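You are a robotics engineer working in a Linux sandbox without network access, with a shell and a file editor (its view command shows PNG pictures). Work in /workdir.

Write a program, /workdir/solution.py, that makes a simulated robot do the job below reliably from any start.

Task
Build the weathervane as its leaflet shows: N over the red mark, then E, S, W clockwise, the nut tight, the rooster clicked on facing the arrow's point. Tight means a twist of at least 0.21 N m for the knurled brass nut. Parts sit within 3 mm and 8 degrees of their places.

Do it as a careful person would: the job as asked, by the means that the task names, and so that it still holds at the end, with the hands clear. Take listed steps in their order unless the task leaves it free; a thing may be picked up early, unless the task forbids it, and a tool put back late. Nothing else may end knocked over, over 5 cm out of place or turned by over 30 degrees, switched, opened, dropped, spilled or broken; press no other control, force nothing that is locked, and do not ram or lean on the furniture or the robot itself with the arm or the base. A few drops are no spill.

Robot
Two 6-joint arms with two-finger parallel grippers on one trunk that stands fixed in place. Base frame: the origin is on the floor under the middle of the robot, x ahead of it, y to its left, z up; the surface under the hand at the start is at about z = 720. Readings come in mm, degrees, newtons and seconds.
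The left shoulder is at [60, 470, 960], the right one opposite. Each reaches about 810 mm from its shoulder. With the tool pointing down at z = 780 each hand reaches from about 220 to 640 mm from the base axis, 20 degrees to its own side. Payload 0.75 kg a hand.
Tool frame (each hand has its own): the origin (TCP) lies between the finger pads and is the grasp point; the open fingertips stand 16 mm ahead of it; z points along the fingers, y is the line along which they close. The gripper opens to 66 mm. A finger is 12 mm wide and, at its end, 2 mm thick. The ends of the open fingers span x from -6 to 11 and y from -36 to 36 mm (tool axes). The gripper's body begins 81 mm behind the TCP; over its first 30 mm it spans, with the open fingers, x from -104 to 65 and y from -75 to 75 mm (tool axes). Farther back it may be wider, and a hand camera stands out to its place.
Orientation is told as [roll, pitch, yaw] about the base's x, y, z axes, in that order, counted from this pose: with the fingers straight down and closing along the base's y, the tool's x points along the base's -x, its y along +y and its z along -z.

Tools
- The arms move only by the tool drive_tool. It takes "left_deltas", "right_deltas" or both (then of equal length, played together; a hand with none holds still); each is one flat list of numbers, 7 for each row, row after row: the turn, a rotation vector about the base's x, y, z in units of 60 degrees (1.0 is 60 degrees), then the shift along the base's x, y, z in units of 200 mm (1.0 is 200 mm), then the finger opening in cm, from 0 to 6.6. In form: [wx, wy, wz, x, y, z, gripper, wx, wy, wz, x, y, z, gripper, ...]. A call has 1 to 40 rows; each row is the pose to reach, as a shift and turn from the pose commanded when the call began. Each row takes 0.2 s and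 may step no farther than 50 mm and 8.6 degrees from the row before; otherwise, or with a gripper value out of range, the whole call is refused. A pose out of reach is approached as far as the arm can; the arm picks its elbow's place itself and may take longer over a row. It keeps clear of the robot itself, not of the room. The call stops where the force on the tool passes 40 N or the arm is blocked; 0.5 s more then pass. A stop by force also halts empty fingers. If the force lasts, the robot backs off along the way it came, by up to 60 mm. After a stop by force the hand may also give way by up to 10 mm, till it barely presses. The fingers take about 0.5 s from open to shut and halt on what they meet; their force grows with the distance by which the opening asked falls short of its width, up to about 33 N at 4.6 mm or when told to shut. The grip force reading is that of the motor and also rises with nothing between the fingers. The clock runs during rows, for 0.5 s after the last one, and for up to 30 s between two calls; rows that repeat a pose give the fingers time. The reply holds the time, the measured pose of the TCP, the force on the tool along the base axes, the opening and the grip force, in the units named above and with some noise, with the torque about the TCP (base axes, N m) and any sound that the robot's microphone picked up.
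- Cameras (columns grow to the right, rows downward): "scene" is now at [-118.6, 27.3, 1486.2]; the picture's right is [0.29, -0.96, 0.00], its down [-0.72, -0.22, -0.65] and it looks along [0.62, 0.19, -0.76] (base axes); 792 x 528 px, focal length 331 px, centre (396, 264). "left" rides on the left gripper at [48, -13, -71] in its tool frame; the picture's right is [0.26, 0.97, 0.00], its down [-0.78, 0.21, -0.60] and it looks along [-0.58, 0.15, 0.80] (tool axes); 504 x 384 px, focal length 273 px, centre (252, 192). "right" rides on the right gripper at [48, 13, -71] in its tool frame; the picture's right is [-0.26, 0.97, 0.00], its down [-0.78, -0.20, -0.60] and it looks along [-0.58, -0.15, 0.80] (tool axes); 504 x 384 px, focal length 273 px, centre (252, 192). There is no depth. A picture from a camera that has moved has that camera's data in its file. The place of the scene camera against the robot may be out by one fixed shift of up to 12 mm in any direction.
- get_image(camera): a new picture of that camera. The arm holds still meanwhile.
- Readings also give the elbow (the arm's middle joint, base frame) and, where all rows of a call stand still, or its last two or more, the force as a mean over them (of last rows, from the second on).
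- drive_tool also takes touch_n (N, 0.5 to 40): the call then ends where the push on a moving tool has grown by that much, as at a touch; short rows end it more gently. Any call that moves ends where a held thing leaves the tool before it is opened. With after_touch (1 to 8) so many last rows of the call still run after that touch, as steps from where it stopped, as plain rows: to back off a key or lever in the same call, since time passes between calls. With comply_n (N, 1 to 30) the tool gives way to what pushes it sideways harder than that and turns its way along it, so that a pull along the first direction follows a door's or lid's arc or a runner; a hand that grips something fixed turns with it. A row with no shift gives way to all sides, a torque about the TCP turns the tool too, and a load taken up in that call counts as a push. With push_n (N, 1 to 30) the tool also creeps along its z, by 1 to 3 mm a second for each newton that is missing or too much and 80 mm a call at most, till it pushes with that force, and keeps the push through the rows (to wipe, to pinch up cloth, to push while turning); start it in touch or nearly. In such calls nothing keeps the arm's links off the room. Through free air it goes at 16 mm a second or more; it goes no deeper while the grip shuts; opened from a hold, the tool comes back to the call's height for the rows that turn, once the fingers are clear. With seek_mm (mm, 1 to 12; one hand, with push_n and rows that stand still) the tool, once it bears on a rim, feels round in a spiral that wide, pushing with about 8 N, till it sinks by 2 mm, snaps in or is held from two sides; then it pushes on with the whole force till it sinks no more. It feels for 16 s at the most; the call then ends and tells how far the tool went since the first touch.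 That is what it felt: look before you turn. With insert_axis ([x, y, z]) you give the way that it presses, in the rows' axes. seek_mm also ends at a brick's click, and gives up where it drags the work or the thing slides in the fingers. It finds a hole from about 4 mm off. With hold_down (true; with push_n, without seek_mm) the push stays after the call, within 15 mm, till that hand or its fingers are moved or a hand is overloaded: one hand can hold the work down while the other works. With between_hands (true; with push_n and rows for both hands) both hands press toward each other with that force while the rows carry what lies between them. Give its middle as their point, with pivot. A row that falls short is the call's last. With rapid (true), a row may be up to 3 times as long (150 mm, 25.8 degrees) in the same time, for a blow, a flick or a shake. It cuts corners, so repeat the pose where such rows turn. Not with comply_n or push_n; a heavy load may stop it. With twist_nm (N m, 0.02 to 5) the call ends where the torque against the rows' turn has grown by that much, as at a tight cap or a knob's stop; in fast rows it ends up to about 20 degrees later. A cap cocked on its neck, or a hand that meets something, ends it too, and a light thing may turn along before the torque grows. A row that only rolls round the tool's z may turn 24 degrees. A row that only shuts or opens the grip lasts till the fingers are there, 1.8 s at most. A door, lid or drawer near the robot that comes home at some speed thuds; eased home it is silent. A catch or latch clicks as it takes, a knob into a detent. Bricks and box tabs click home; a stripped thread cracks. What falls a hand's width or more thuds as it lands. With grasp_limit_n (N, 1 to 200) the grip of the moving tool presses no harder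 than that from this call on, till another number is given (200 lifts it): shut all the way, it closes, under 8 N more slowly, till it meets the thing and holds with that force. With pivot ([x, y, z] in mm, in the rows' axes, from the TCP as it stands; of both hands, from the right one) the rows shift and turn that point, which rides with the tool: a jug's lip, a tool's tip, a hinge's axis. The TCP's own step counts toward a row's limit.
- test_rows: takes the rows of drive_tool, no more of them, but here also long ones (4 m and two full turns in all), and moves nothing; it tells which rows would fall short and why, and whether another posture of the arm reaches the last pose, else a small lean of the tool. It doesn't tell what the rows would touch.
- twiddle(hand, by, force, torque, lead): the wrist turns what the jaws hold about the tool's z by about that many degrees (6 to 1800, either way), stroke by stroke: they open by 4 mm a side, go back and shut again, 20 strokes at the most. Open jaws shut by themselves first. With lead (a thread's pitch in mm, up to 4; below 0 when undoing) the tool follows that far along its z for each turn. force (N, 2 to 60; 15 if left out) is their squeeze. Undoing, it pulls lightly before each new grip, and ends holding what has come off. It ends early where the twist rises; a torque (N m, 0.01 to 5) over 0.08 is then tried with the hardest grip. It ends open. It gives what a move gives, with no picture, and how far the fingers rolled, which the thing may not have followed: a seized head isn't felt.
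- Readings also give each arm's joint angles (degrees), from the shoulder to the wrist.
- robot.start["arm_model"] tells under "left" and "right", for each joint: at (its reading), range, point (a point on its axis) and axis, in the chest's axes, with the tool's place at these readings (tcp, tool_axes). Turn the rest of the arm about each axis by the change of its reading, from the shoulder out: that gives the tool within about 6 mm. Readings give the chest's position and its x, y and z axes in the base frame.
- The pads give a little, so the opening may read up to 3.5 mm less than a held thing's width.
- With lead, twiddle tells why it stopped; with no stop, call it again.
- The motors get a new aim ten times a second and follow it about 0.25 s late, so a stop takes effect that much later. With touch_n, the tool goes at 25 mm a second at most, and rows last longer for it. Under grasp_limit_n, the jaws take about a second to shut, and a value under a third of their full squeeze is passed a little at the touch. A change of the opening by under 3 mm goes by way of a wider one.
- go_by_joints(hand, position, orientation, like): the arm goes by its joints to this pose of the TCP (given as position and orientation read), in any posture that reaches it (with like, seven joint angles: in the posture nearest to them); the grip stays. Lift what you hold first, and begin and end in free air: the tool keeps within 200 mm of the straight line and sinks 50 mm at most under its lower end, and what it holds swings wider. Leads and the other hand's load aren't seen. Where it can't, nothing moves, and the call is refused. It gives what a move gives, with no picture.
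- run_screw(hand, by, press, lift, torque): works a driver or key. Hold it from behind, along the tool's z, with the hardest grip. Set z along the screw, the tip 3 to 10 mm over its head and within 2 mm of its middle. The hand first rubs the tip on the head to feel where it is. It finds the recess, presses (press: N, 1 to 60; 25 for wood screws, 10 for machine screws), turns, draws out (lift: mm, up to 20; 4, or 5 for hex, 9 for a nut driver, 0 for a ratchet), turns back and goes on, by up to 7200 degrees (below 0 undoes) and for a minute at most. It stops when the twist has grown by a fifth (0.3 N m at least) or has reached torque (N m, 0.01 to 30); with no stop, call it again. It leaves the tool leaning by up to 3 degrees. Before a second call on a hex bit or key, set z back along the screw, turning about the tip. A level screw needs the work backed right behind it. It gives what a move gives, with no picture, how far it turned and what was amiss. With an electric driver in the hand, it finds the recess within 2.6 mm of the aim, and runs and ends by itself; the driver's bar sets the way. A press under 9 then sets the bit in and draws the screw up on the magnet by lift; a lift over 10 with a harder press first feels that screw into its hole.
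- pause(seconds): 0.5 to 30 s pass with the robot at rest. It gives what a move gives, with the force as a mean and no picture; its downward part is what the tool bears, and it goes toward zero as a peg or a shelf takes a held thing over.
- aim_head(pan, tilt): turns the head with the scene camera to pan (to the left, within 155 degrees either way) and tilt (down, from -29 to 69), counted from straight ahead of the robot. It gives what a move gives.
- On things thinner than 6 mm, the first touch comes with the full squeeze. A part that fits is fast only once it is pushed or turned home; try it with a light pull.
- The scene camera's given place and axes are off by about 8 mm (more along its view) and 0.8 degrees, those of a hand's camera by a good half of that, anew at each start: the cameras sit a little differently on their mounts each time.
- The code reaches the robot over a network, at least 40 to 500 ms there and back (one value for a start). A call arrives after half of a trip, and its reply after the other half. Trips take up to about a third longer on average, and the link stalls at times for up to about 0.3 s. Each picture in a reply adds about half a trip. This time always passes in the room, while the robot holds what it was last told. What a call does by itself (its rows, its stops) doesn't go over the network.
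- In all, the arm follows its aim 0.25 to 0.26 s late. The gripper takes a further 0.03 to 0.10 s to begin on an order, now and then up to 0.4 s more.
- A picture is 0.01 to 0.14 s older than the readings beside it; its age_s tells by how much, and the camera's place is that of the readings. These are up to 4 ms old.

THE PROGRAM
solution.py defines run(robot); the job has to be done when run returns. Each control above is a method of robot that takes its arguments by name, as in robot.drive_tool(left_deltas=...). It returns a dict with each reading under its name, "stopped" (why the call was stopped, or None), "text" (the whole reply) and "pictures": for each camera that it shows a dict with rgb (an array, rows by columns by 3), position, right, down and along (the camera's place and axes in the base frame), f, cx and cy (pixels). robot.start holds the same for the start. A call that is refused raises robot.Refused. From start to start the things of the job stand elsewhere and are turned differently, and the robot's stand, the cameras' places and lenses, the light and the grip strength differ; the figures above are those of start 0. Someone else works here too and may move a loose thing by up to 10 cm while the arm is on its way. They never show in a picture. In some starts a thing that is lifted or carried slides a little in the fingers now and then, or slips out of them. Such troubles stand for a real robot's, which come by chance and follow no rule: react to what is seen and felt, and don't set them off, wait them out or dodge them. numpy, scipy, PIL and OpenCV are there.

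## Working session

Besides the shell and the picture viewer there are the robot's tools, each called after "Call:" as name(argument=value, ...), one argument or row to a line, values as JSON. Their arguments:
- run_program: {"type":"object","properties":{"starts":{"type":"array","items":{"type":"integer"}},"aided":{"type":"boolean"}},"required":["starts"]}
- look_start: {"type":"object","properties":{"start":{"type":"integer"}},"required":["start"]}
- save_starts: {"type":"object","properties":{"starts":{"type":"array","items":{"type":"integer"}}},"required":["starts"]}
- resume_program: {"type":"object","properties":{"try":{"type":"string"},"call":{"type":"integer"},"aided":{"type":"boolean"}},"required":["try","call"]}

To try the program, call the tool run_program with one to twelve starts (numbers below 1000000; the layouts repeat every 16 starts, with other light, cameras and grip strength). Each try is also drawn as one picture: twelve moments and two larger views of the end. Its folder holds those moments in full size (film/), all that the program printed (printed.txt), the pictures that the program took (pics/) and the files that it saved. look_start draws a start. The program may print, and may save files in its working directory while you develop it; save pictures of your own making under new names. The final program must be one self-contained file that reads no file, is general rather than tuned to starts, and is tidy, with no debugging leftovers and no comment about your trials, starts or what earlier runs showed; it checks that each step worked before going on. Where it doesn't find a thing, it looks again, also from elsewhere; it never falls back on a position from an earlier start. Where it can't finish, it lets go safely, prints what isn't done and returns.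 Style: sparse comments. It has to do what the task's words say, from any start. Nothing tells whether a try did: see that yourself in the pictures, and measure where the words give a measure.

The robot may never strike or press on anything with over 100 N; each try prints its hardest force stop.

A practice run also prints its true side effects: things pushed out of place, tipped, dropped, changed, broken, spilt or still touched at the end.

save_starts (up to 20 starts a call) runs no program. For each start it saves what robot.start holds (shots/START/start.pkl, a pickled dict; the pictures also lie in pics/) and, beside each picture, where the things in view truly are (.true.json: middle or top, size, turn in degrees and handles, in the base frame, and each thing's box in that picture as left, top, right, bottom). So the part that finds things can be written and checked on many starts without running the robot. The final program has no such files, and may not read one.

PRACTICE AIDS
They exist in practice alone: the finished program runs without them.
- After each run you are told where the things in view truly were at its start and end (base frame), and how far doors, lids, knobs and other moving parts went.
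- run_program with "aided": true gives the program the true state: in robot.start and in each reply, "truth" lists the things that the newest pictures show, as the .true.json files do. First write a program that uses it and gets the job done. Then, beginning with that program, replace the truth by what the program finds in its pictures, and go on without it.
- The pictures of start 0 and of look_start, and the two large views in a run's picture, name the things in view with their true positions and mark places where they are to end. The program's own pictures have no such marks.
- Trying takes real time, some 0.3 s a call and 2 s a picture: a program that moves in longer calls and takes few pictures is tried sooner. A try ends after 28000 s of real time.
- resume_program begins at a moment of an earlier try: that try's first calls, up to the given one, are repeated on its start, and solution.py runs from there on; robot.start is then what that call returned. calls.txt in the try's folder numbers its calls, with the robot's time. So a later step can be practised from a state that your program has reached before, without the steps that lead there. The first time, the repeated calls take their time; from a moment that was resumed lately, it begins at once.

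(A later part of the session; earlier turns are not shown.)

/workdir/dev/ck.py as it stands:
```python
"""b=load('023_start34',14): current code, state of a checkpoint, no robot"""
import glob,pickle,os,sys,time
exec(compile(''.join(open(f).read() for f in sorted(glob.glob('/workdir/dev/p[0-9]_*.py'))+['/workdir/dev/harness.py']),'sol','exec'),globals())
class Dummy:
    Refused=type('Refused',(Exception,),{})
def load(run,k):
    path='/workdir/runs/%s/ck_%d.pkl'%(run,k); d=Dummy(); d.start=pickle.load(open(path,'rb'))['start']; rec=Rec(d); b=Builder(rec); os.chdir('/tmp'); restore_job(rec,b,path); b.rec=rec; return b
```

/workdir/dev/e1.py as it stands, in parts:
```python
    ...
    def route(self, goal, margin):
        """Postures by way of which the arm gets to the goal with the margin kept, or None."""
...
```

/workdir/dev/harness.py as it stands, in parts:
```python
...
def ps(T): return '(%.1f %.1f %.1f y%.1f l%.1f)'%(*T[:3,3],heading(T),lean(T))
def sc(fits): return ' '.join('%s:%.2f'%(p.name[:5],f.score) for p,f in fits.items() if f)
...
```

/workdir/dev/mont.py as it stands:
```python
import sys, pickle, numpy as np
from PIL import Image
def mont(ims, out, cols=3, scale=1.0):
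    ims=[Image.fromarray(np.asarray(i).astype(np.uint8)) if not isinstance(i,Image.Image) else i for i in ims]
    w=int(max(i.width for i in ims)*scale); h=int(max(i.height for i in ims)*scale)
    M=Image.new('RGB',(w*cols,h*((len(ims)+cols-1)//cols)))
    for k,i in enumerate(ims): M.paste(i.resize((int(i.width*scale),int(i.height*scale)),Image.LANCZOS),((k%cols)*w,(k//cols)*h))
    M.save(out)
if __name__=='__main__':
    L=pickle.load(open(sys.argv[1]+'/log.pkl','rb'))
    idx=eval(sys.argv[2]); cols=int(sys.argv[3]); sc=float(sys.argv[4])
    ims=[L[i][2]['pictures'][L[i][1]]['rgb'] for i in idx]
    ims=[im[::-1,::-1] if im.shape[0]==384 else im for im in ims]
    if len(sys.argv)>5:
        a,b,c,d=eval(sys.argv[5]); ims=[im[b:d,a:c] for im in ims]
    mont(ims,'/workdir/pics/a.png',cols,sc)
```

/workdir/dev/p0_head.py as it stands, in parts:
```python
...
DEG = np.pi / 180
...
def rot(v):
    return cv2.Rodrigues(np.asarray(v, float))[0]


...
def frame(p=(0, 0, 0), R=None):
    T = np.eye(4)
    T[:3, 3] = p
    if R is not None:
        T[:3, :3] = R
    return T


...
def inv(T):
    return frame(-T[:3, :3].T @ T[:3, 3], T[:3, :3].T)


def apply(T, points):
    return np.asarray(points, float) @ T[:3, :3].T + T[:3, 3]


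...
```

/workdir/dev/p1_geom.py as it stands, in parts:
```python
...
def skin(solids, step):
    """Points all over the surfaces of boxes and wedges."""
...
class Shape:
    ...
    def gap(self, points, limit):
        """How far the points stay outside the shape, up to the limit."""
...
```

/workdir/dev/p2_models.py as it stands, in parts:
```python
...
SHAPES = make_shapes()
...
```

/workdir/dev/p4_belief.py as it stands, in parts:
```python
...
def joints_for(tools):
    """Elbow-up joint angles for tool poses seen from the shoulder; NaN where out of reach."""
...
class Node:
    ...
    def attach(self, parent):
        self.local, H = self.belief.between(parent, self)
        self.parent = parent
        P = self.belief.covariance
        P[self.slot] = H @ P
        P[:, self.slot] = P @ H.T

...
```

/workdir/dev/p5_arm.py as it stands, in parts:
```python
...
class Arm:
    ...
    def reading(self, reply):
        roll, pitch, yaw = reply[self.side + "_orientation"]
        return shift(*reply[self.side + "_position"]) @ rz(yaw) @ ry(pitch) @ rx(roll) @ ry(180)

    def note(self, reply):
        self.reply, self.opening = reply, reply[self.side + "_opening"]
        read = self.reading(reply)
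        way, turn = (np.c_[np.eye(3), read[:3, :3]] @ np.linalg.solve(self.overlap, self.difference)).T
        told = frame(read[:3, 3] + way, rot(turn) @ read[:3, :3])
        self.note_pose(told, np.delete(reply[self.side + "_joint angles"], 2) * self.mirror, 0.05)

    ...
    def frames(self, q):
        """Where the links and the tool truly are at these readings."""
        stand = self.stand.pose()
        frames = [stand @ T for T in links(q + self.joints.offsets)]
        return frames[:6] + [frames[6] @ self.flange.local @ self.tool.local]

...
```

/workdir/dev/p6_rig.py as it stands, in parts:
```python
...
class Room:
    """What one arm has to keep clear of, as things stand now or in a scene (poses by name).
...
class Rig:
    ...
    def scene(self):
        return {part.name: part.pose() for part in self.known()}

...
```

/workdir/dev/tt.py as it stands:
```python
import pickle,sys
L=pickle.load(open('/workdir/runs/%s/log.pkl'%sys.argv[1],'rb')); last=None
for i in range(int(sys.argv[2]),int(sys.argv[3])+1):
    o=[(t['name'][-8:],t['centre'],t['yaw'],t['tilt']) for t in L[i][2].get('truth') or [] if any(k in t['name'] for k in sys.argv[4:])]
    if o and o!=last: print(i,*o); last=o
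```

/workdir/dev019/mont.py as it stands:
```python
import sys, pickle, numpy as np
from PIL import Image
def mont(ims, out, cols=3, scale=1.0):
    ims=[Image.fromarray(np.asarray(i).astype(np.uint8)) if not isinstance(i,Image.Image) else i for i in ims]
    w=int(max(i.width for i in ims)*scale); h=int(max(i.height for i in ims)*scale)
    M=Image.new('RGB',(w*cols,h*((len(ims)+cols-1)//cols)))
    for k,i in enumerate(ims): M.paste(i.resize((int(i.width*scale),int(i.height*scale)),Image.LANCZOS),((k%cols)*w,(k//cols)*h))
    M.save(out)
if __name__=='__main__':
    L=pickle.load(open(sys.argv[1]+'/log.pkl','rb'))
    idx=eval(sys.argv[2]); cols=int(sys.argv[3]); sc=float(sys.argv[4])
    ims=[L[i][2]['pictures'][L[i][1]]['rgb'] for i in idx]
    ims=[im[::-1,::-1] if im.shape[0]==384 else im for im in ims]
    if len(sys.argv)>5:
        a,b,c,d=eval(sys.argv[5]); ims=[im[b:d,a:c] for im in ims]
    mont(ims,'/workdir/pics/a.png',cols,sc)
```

```bash
cd /workdir/runs; sed -n '/step 1 /,$p' 024_start39/trace.txt | grep -v "wring\|  see\|cands" | cut -c1-190 | sed -n '1,200p' | awk '/nut/||/stroke/||/RAISE/||/step/||/W/||/!!/||/base /' | cut -c1-175 | head -110
```

```text
[50 159s 950r] == step 1 cpu 146
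[60 213s 1122r] took base L50 w8 x0(1.8) open 7.9 L.bas:77 L.lar:- err [0.2 0.2 0.2]
[72 242s 1156r]  board 2 err [ 2. -1.  0.] yaw 0 lean 0/0 (338.3 11.2 728.4 y-105.0 l0.1) base true [333.0, 5.0, 831.0] yaw -105.0 tilt 0 z [729.0, 934.0]
[72 242s 1156r] shoved  (338.3 11.2 728.4 y-105.0 l0.1) goal (345.3 15.0 728.5 y-104.6 l0.2) base true [333.0, 5.0, 831.0] yaw -105.0 tilt 0 z [729.0, 934.0]
[72 242s 1156r] == step 2 cpu 175
[111 333s 1269r] == step 3 cpu 180
[145 407s 1348r] == step 4 cpu 185
[178 478s 1432r] == step 5 cpu 192
[207 546s 1517r] == step 6 cpu 200
[241 623s 1620r] == step 7 cpu 207
[248 646s 1640r] took nut R0 w28 x0(0.1) open 25.1 R.nut:70 R.E:66 R.arr:- R.roo:- err [ 0.3  0.3 -0.7]
[250 648s 1644r]  lifted R.nut:75 in hand [-0.2  0.8 -0.7  0.7  1.4 -0.6] 24.8
[251 653s 1650r] !! drive_tool ['stopped in row 9 (right hand): the held thing left the tool; the commanded pose is now the measured one']
[252 654s 1651r] RAISE the nut slipped out of the right hand 
[256 661s 1662r]  base (338.4 10.4 728.3 y-104.7 l0.2) (338.4 10.4 728.3 y-104.7 l0.2) base true [333.0, 5.0, 831.0] yaw -105.0 tilt 0 z [729.0, 934.0]
[286 770s 1790r]  found nut L.nut:- L.nut:- L.nut:- L.nut:67 L.nut:71 R.nut:- R.nut:78 R.nut:78 R.nut:- R.nut:- R.nut:72 R.nut:70 R.nut:- err [ 2.  1. -1.] yaw 0 lean 0/180
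[296 799s 1819r] took nut R0 w28 x0(1.0) open 25.1 R.nut:73 R.arr:- err [ 0.1  1.8 -2.2]
[298 801s 1824r]  lifted R.nut:72 in hand [-0.5 -0.6 -1.9 -1.8 -0.4 -0.5] 25.1
[319 843s 1894r] mounted nut [ 1.1 -3.1  1.3] T(-1 1 170 y-68 l180)
[319 843s 1894r] == step 8 cpu 249
[331 887s 1948r]  stroke 280 0.00 [-59.2  39.7  56.8  -1.2  82.7 140.4] 25.2 [-0.09, 0.03, 0.02] False T(0 0 170 y13 l180) base true [333.0, 5.0, 831.0] yaw -105.0 tilt 0 z [7
[344 922s 1995r]  stroke 281 0.00 [-59.2  39.6  56.9  -1.1  82.4 140.7] 24.9 [0.42, 0.11, 0.0] False T(1 1 170 y108 l179) base true [333.0, 5.0, 831.0] yaw -105.0 tilt 0 z [72
[358 960s 2057r]  stroke 280 0.00 [-59.   40.2  55.9  -1.2  82.7 140.4] 25.3 [0.46, 0.18, 0.01] False T(1 0 170 y-163 l180) base true [335.0, 4.0, 831.0] yaw -106.0 tilt 0 z [
[372 997s 2100r]  stroke 280 0.00 [-59.1  40.9  54.6  -1.2  83.9 140.5] 25.0 [0.46, 0.09, 0.02] False T(1 0 170 y-74 l180) base true [335.0, 3.0, 831.0] yaw -106.0 tilt 0 z [7
[384 1030s 2131r]  stroke 280 0.00 [-59.1  40.8  54.1  -1.2  84.5 140.4] 24.7 [0.44, 0.14, 0.01] False T(1 0 172 y16 l178) base true [336.0, 3.0, 831.0] yaw -106.0 tilt 0 z [7
[396 1063s 2169r]  stroke 280 0.00 [-59.   41.4  53.8  -1.3  84.1 140.4] 25.2 [0.53, 0.11, -0.01] False T(1 0 170 y107 l180) base true [336.0, 2.0, 831.0] yaw -106.0 tilt 0 z 
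[410 1100s 2205r]  stroke 280 0.00 [-58.8  40.8  54.6  -1.7  83.4 140.5] 25.0 [0.46, 0.13, -0.01] False T(0 0 170 y-163 l179) base true [337.0, 1.0, 831.0] yaw -106.0 tilt 0 z
[424 1138s 2246r]  stroke 280 0.00 [-59.   41.3  54.2  -1.1  83.3 140.3] 24.8 [0.52, 0.17, 0.04] False T(0 0 170 y-72 l180) base true [338.0, 0.0, 831.0] yaw -107.0 tilt 0 z [
[438 1175s 2283r]  stroke 281 0.00 [-59.1  40.8  54.4  -1.   83.3 140.7] 25.2 [0.43, 0.12, 0.02] False T(0 0 170 y19 l178) base true [338.0, 0.0, 831.0] yaw -107.0 tilt 0 z [7
[452 1212s 2324r]  stroke 280 0.00 [-58.8  40.8  54.4  -1.7  83.  140.4] 24.8 [0.47, 0.11, -0.02] False T(0 0 170 y107 l178) base true [338.0, -1.0, 831.0] yaw -107.0 tilt 0 z
[466 1250s 2368r]  stroke 280 0.00 [-58.9  41.3  53.8  -1.5  83.3 140.5] 24.9 [0.51, 0.14, 0.03] False T(1 1 170 y-163 l180) base true [338.0, -1.0, 831.0] yaw -107.0 tilt 0 z
[480 1286s 2405r]  stroke 280 0.00 [-59.1  40.6  54.3  -1.   83.  140.3] 25.4 [0.4, 0.12, -0.01] False T(0 -1 170 y-74 l178) base true [339.0, -1.0, 831.0] yaw -107.0 tilt 0 z
[493 1321s 2455r]  stroke 280 0.00 [-59.   43.   50.8  -1.6  86.7 140.4] 25.0 [0.14, -0.05, 0.03] False T(1 0 170 y19 l179) base true [339.0, -1.0, 831.0] yaw -107.0 tilt 0 z 
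[507 1358s 2503r]  stroke 280 0.00 [-58.9  43.4  50.   -1.6  87.  140.2] 25.0 [0.05, -0.08, 0.01] False T(0 0 170 y109 l179) base true [339.0, -2.0, 831.0] yaw -107.0 tilt 0 z
[521 1394s 2541r]  stroke 280 0.00 [-59.   43.1  51.   -1.3  86.1 140.5] 25.0 [-0.17, -0.22, -0.01] False T(0 0 170 y-162 l179) base true [339.0, -2.0, 831.0] yaw -107.0 tilt 
[533 1428s 2580r]  stroke 280 0.00 [-59.   42.8  50.8  -1.3  86.1 140.6] 25.2 [-0.26, -0.25, 0.03] False T(1 0 171 y-71 l179) base true [339.0, -2.0, 831.0] yaw -107.0 tilt 0 
[546 1462s 2618r]  stroke 280 0.00 [-59.   42.3  52.   -1.4  85.6 140.6] 25.1 [-0.35, -0.09, 0.01] False T(0 0 170 y18 l180) base true [339.0, -2.0, 831.0] yaw -107.0 tilt 0 z
[556 1492s 2654r]  stroke 280 0.00 [-58.5  41.7  53.1  -2.4  83.7 140.5] 24.8 [0.4, 0.16, -0.03] False T(0 0 170 y106 l178) base true [339.0, -2.0, 831.0] yaw -107.0 tilt 0 z 
[570 1528s 2694r]  stroke 280 0.00 [-59.1  41.1  53.9  -1.2  83.4 140.4] 24.9 [-0.07, -0.1, 0.06] False T(0 0 170 y-163 l178) base true [339.0, -2.0, 831.0] yaw -107.0 tilt 0 
[584 1566s 2743r]  stroke 280 0.00 [-59.   41.5  53.8  -1.1  82.9 140.2] 25.0 [0.44, 0.15, 0.02] False T(1 0 170 y-73 l180) base true [339.0, -2.0, 831.0] yaw -107.0 tilt 0 z 
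[591 1580s 2761r] RAISE the nut isn't tight 
[594 1596s 2776r]  base (343.2 2.4 728.3 y-107.1 l0.2) (343.2 2.4 728.3 y-107.1 l0.2) base true [339.0, -2.0, 831.0] yaw -107.0 tilt 0 z [729.0, 934.0]
[617 1674s 2864r]  stocked N:58/782 E:66/879 S:55/974 W:57/939 arr:66/2029 roo:62/2128
[629 1721s 2920r]  stroke 280 0.00 [-59.1  43.5  50.1  -1.2  87.2 140.4] 25.0 [0.11, 0.16, 0.02] False T(-0 1 170 y18 l179) base true [339.0, -2.0, 831.0] yaw -107.0 tilt 0 z 
[641 1754s 2959r]  stroke 280 0.00 [-59.   42.9  50.   -1.3  87.  140.4] 25.0 [0.01, -0.07, 0.03] False T(1 0 174 y108 l180) base true [339.0, -2.0, 831.0] yaw -107.0 tilt 0 z
[655 1791s 3008r]  stroke 281 0.00 [-59.   43.1  50.6  -1.   85.5 140.5] 24.9 [0.17, 0.02, 0.05] False T(1 0 170 y-162 l180) base true [341.0, -3.0, 831.0] yaw -107.0 tilt 0 z
[669 1828s 3048r]  stroke 280 0.00 [-58.9  42.5  51.2  -1.4  85.2 140.5] 24.9 [0.16, 0.12, 0.02] False T(0 -1 170 y-72 l179) base true [341.0, -4.0, 831.0] yaw -107.0 tilt 0 z
[683 1866s 3092r]  stroke 280 0.00 [-59.   42.2  53.1  -1.3  83.4 140.5] 25.3 [-0.28, -0.23, 0.06] False T(0 0 170 y18 l180) base true [341.0, -4.0, 831.0] yaw -107.0 tilt 0 z
[695 1900s 3137r]  stroke 281 0.00 [-58.8  44.   49.1  -1.6  86.8 140.6] 24.9 [0.45, 0.07, 0.02] False T(1 1 170 y108 l179) base true [341.0, -4.0, 831.0] yaw -107.0 tilt 0 z 
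[709 1937s 3179r]  stroke 280 0.00 [-58.6  43.1  50.2  -1.7  85.3 140.4] 25.0 [-0.02, -0.07, 0.04] False T(1 1 170 y-162 l179) base true [343.0, -5.0, 831.0] yaw -108.0 tilt 0
[723 1973s 3219r]  stroke 280 0.00 [-58.8  42.9  51.5  -1.4  84.3 140.6] 25.0 [0.52, 0.28, 0.03] False T(1 0 170 y-70 l179) base true [344.0, -5.0, 831.0] yaw -108.0 tilt 0 z 
[738 2013s 3261r]  stroke 281 0.00 [-58.8  44.6  47.4  -1.1  87.9 140.6] 25.0 [-0.26, -0.26, 0.02] False T(0 0 170 y18 l180) base true [344.0, -6.0, 831.0] yaw -108.0 tilt 0 z
[752 2050s 3296r]  stroke 280 0.00 [-58.9  44.4  48.7  -1.1  86.7 140.2] 25.0 [0.36, 0.17, 0.03] False T(0 0 170 y111 l180) base true [344.0, -6.0, 831.0] yaw -108.0 tilt 0 z 
[766 2086s 3333r]  stroke 280 0.00 [-58.9  43.4  49.3  -1.2  86.2 140.4] 25.0 [0.14, 0.0, 0.03] False T(1 0 172 y-162 l178) base true [344.0, -6.0, 831.0] yaw -108.0 tilt 0 z 
[780 2123s 3379r]  stroke 280 0.00 [-58.7  43.6  49.7  -1.3  85.2 140.4] 25.2 [0.52, 0.1, 0.05] False T(0 0 170 y-71 l180) base true [344.0, -7.0, 831.0] yaw -108.0 tilt 0 z [
[794 2159s 3417r]  stroke 281 0.00 [-58.7  43.   49.4  -1.4  85.6 140.7] 24.8 [0.06, -0.1, 0.03] False T(1 -1 175 y17 l177) base true [345.0, -7.0, 831.0] yaw -108.0 tilt 0 z 
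[808 2195s 3460r]  stroke 280 0.00 [-58.7  45.5  46.   -1.4  88.5 140.6] 25.2 [0.28, 0.04, 0.01] False T(1 0 170 y109 l180) base true [345.0, -7.0, 831.0] yaw -108.0 tilt 0 z 
[819 2227s 3508r]  stroke 280 0.00 [-58.4  44.8  46.4  -2.2  88.2 140.4] 25.0 [0.1, -0.08, 0.05] False T(0 0 175 y-157 l179) base true [345.0, -8.0, 831.0] yaw -109.0 tilt 0 z
[830 2261s 3577r]  stroke 280 0.00 [-58.6  45.2  46.9  -2.   87.3 140.5] 24.9 [-0.01, -0.11, 0.03] False T(1 0 170 y-71 l180) base true [346.0, -9.0, 831.0] yaw -108.0 tilt 0 
[844 2298s 3629r]  stroke 281 0.00 [-58.8  44.3  48.3  -1.2  85.8 140.4] 24.8 [0.05, -0.03, 0.01] False T(1 0 170 y19 l179) base true [346.0, -9.0, 831.0] yaw -108.0 tilt 0 z 
[856 2330s 3687r]  stroke 280 0.00 [-58.9  46.4  44.4  -0.8  89.1 140.4] 25.0 [0.44, 0.09, 0.04] False T(1 0 170 y110 l179) base true [346.0, -10.0, 831.0] yaw -108.0 tilt 0 z
[868 2363s 3731r]  stroke 280 0.00 [-58.7  44.8  45.2  -1.5  88.7 140.6] 25.3 [0.27, -0.01, 0.03] False T(1 -1 180 y-163 l178) base true [347.0, -10.0, 831.0] yaw -108.0 tilt 
[882 2400s 3780r]  stroke 280 0.00 [-58.4  46.1  45.1  -2.1  88.2 140.3] 24.7 [0.02, 0.08, 0.03] False T(1 0 170 y-69 l179) base true [347.0, -11.0, 831.0] yaw -108.0 tilt 0 z
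[889 2414s 3795r] RAISE the nut isn't tight 
[892 2430s 3807r]  base (353.0 -5.3 728.2 y-108.8 l0.2) (353.0 -5.3 728.2 y-108.8 l0.2) base true [347.0, -11.0, 831.0] yaw -108.0 tilt 0 z [729.0, 934.0]
[915 2508s 3878r]  stocked N:57/764 E:66/882 S:55/991 W:56/938 arr:66/2038 roo:61/2150
[922 2533s 3893r] took W R15 w5 x0(-0.5) open 3.8 R.W:64 R.N:67 R.E:- R.S:- R.roo:- err [-0.9 -0.6  0. ]
[924 2536s 3897r]  lifted R.W:64 in hand [ 0.1 -0.1  0.  -0.   0.3 -0.1] 3.8
[940 2582s 3963r] !! drive_tool ['the right tool went since the first touch: [-3.2, 5.7, -50.5]', 'stopped in row 2 (right hand): it sank and bears again, or is held from two 
[960 2618s 4001r] MOVED W true [255.0, -229.0, 736.0] yaw -120.0 tilt 83 z [714.0, 757.0] from [325.0, -69.0, 891.0]
[960 2618s 4001r] !! drive_tool ['heard: thud']
[963 2620s 4005r] RAISE the W doesn't sit right 
[966 2632s 4013r]  base (351.4 -4.9 728.2 y-107.3 l0.2) (351.4 -4.9 728.2 y-107.3 l0.2) base true [347.0, -11.0, 831.0] yaw -109.0 tilt 0 z [729.0, 934.0]
[1015 2876s 4332r] RAISE the W is nowhere to be seen 
[1017 2914s 4358r]  base (351.2 -5.6 728.2 y-108.0 l0.2) (351.2 -5.6 728.2 y-108.0 l0.2) base true [347.0, -11.0, 831.0] yaw -109.0 tilt 0 z [729.0, 934.0]
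```

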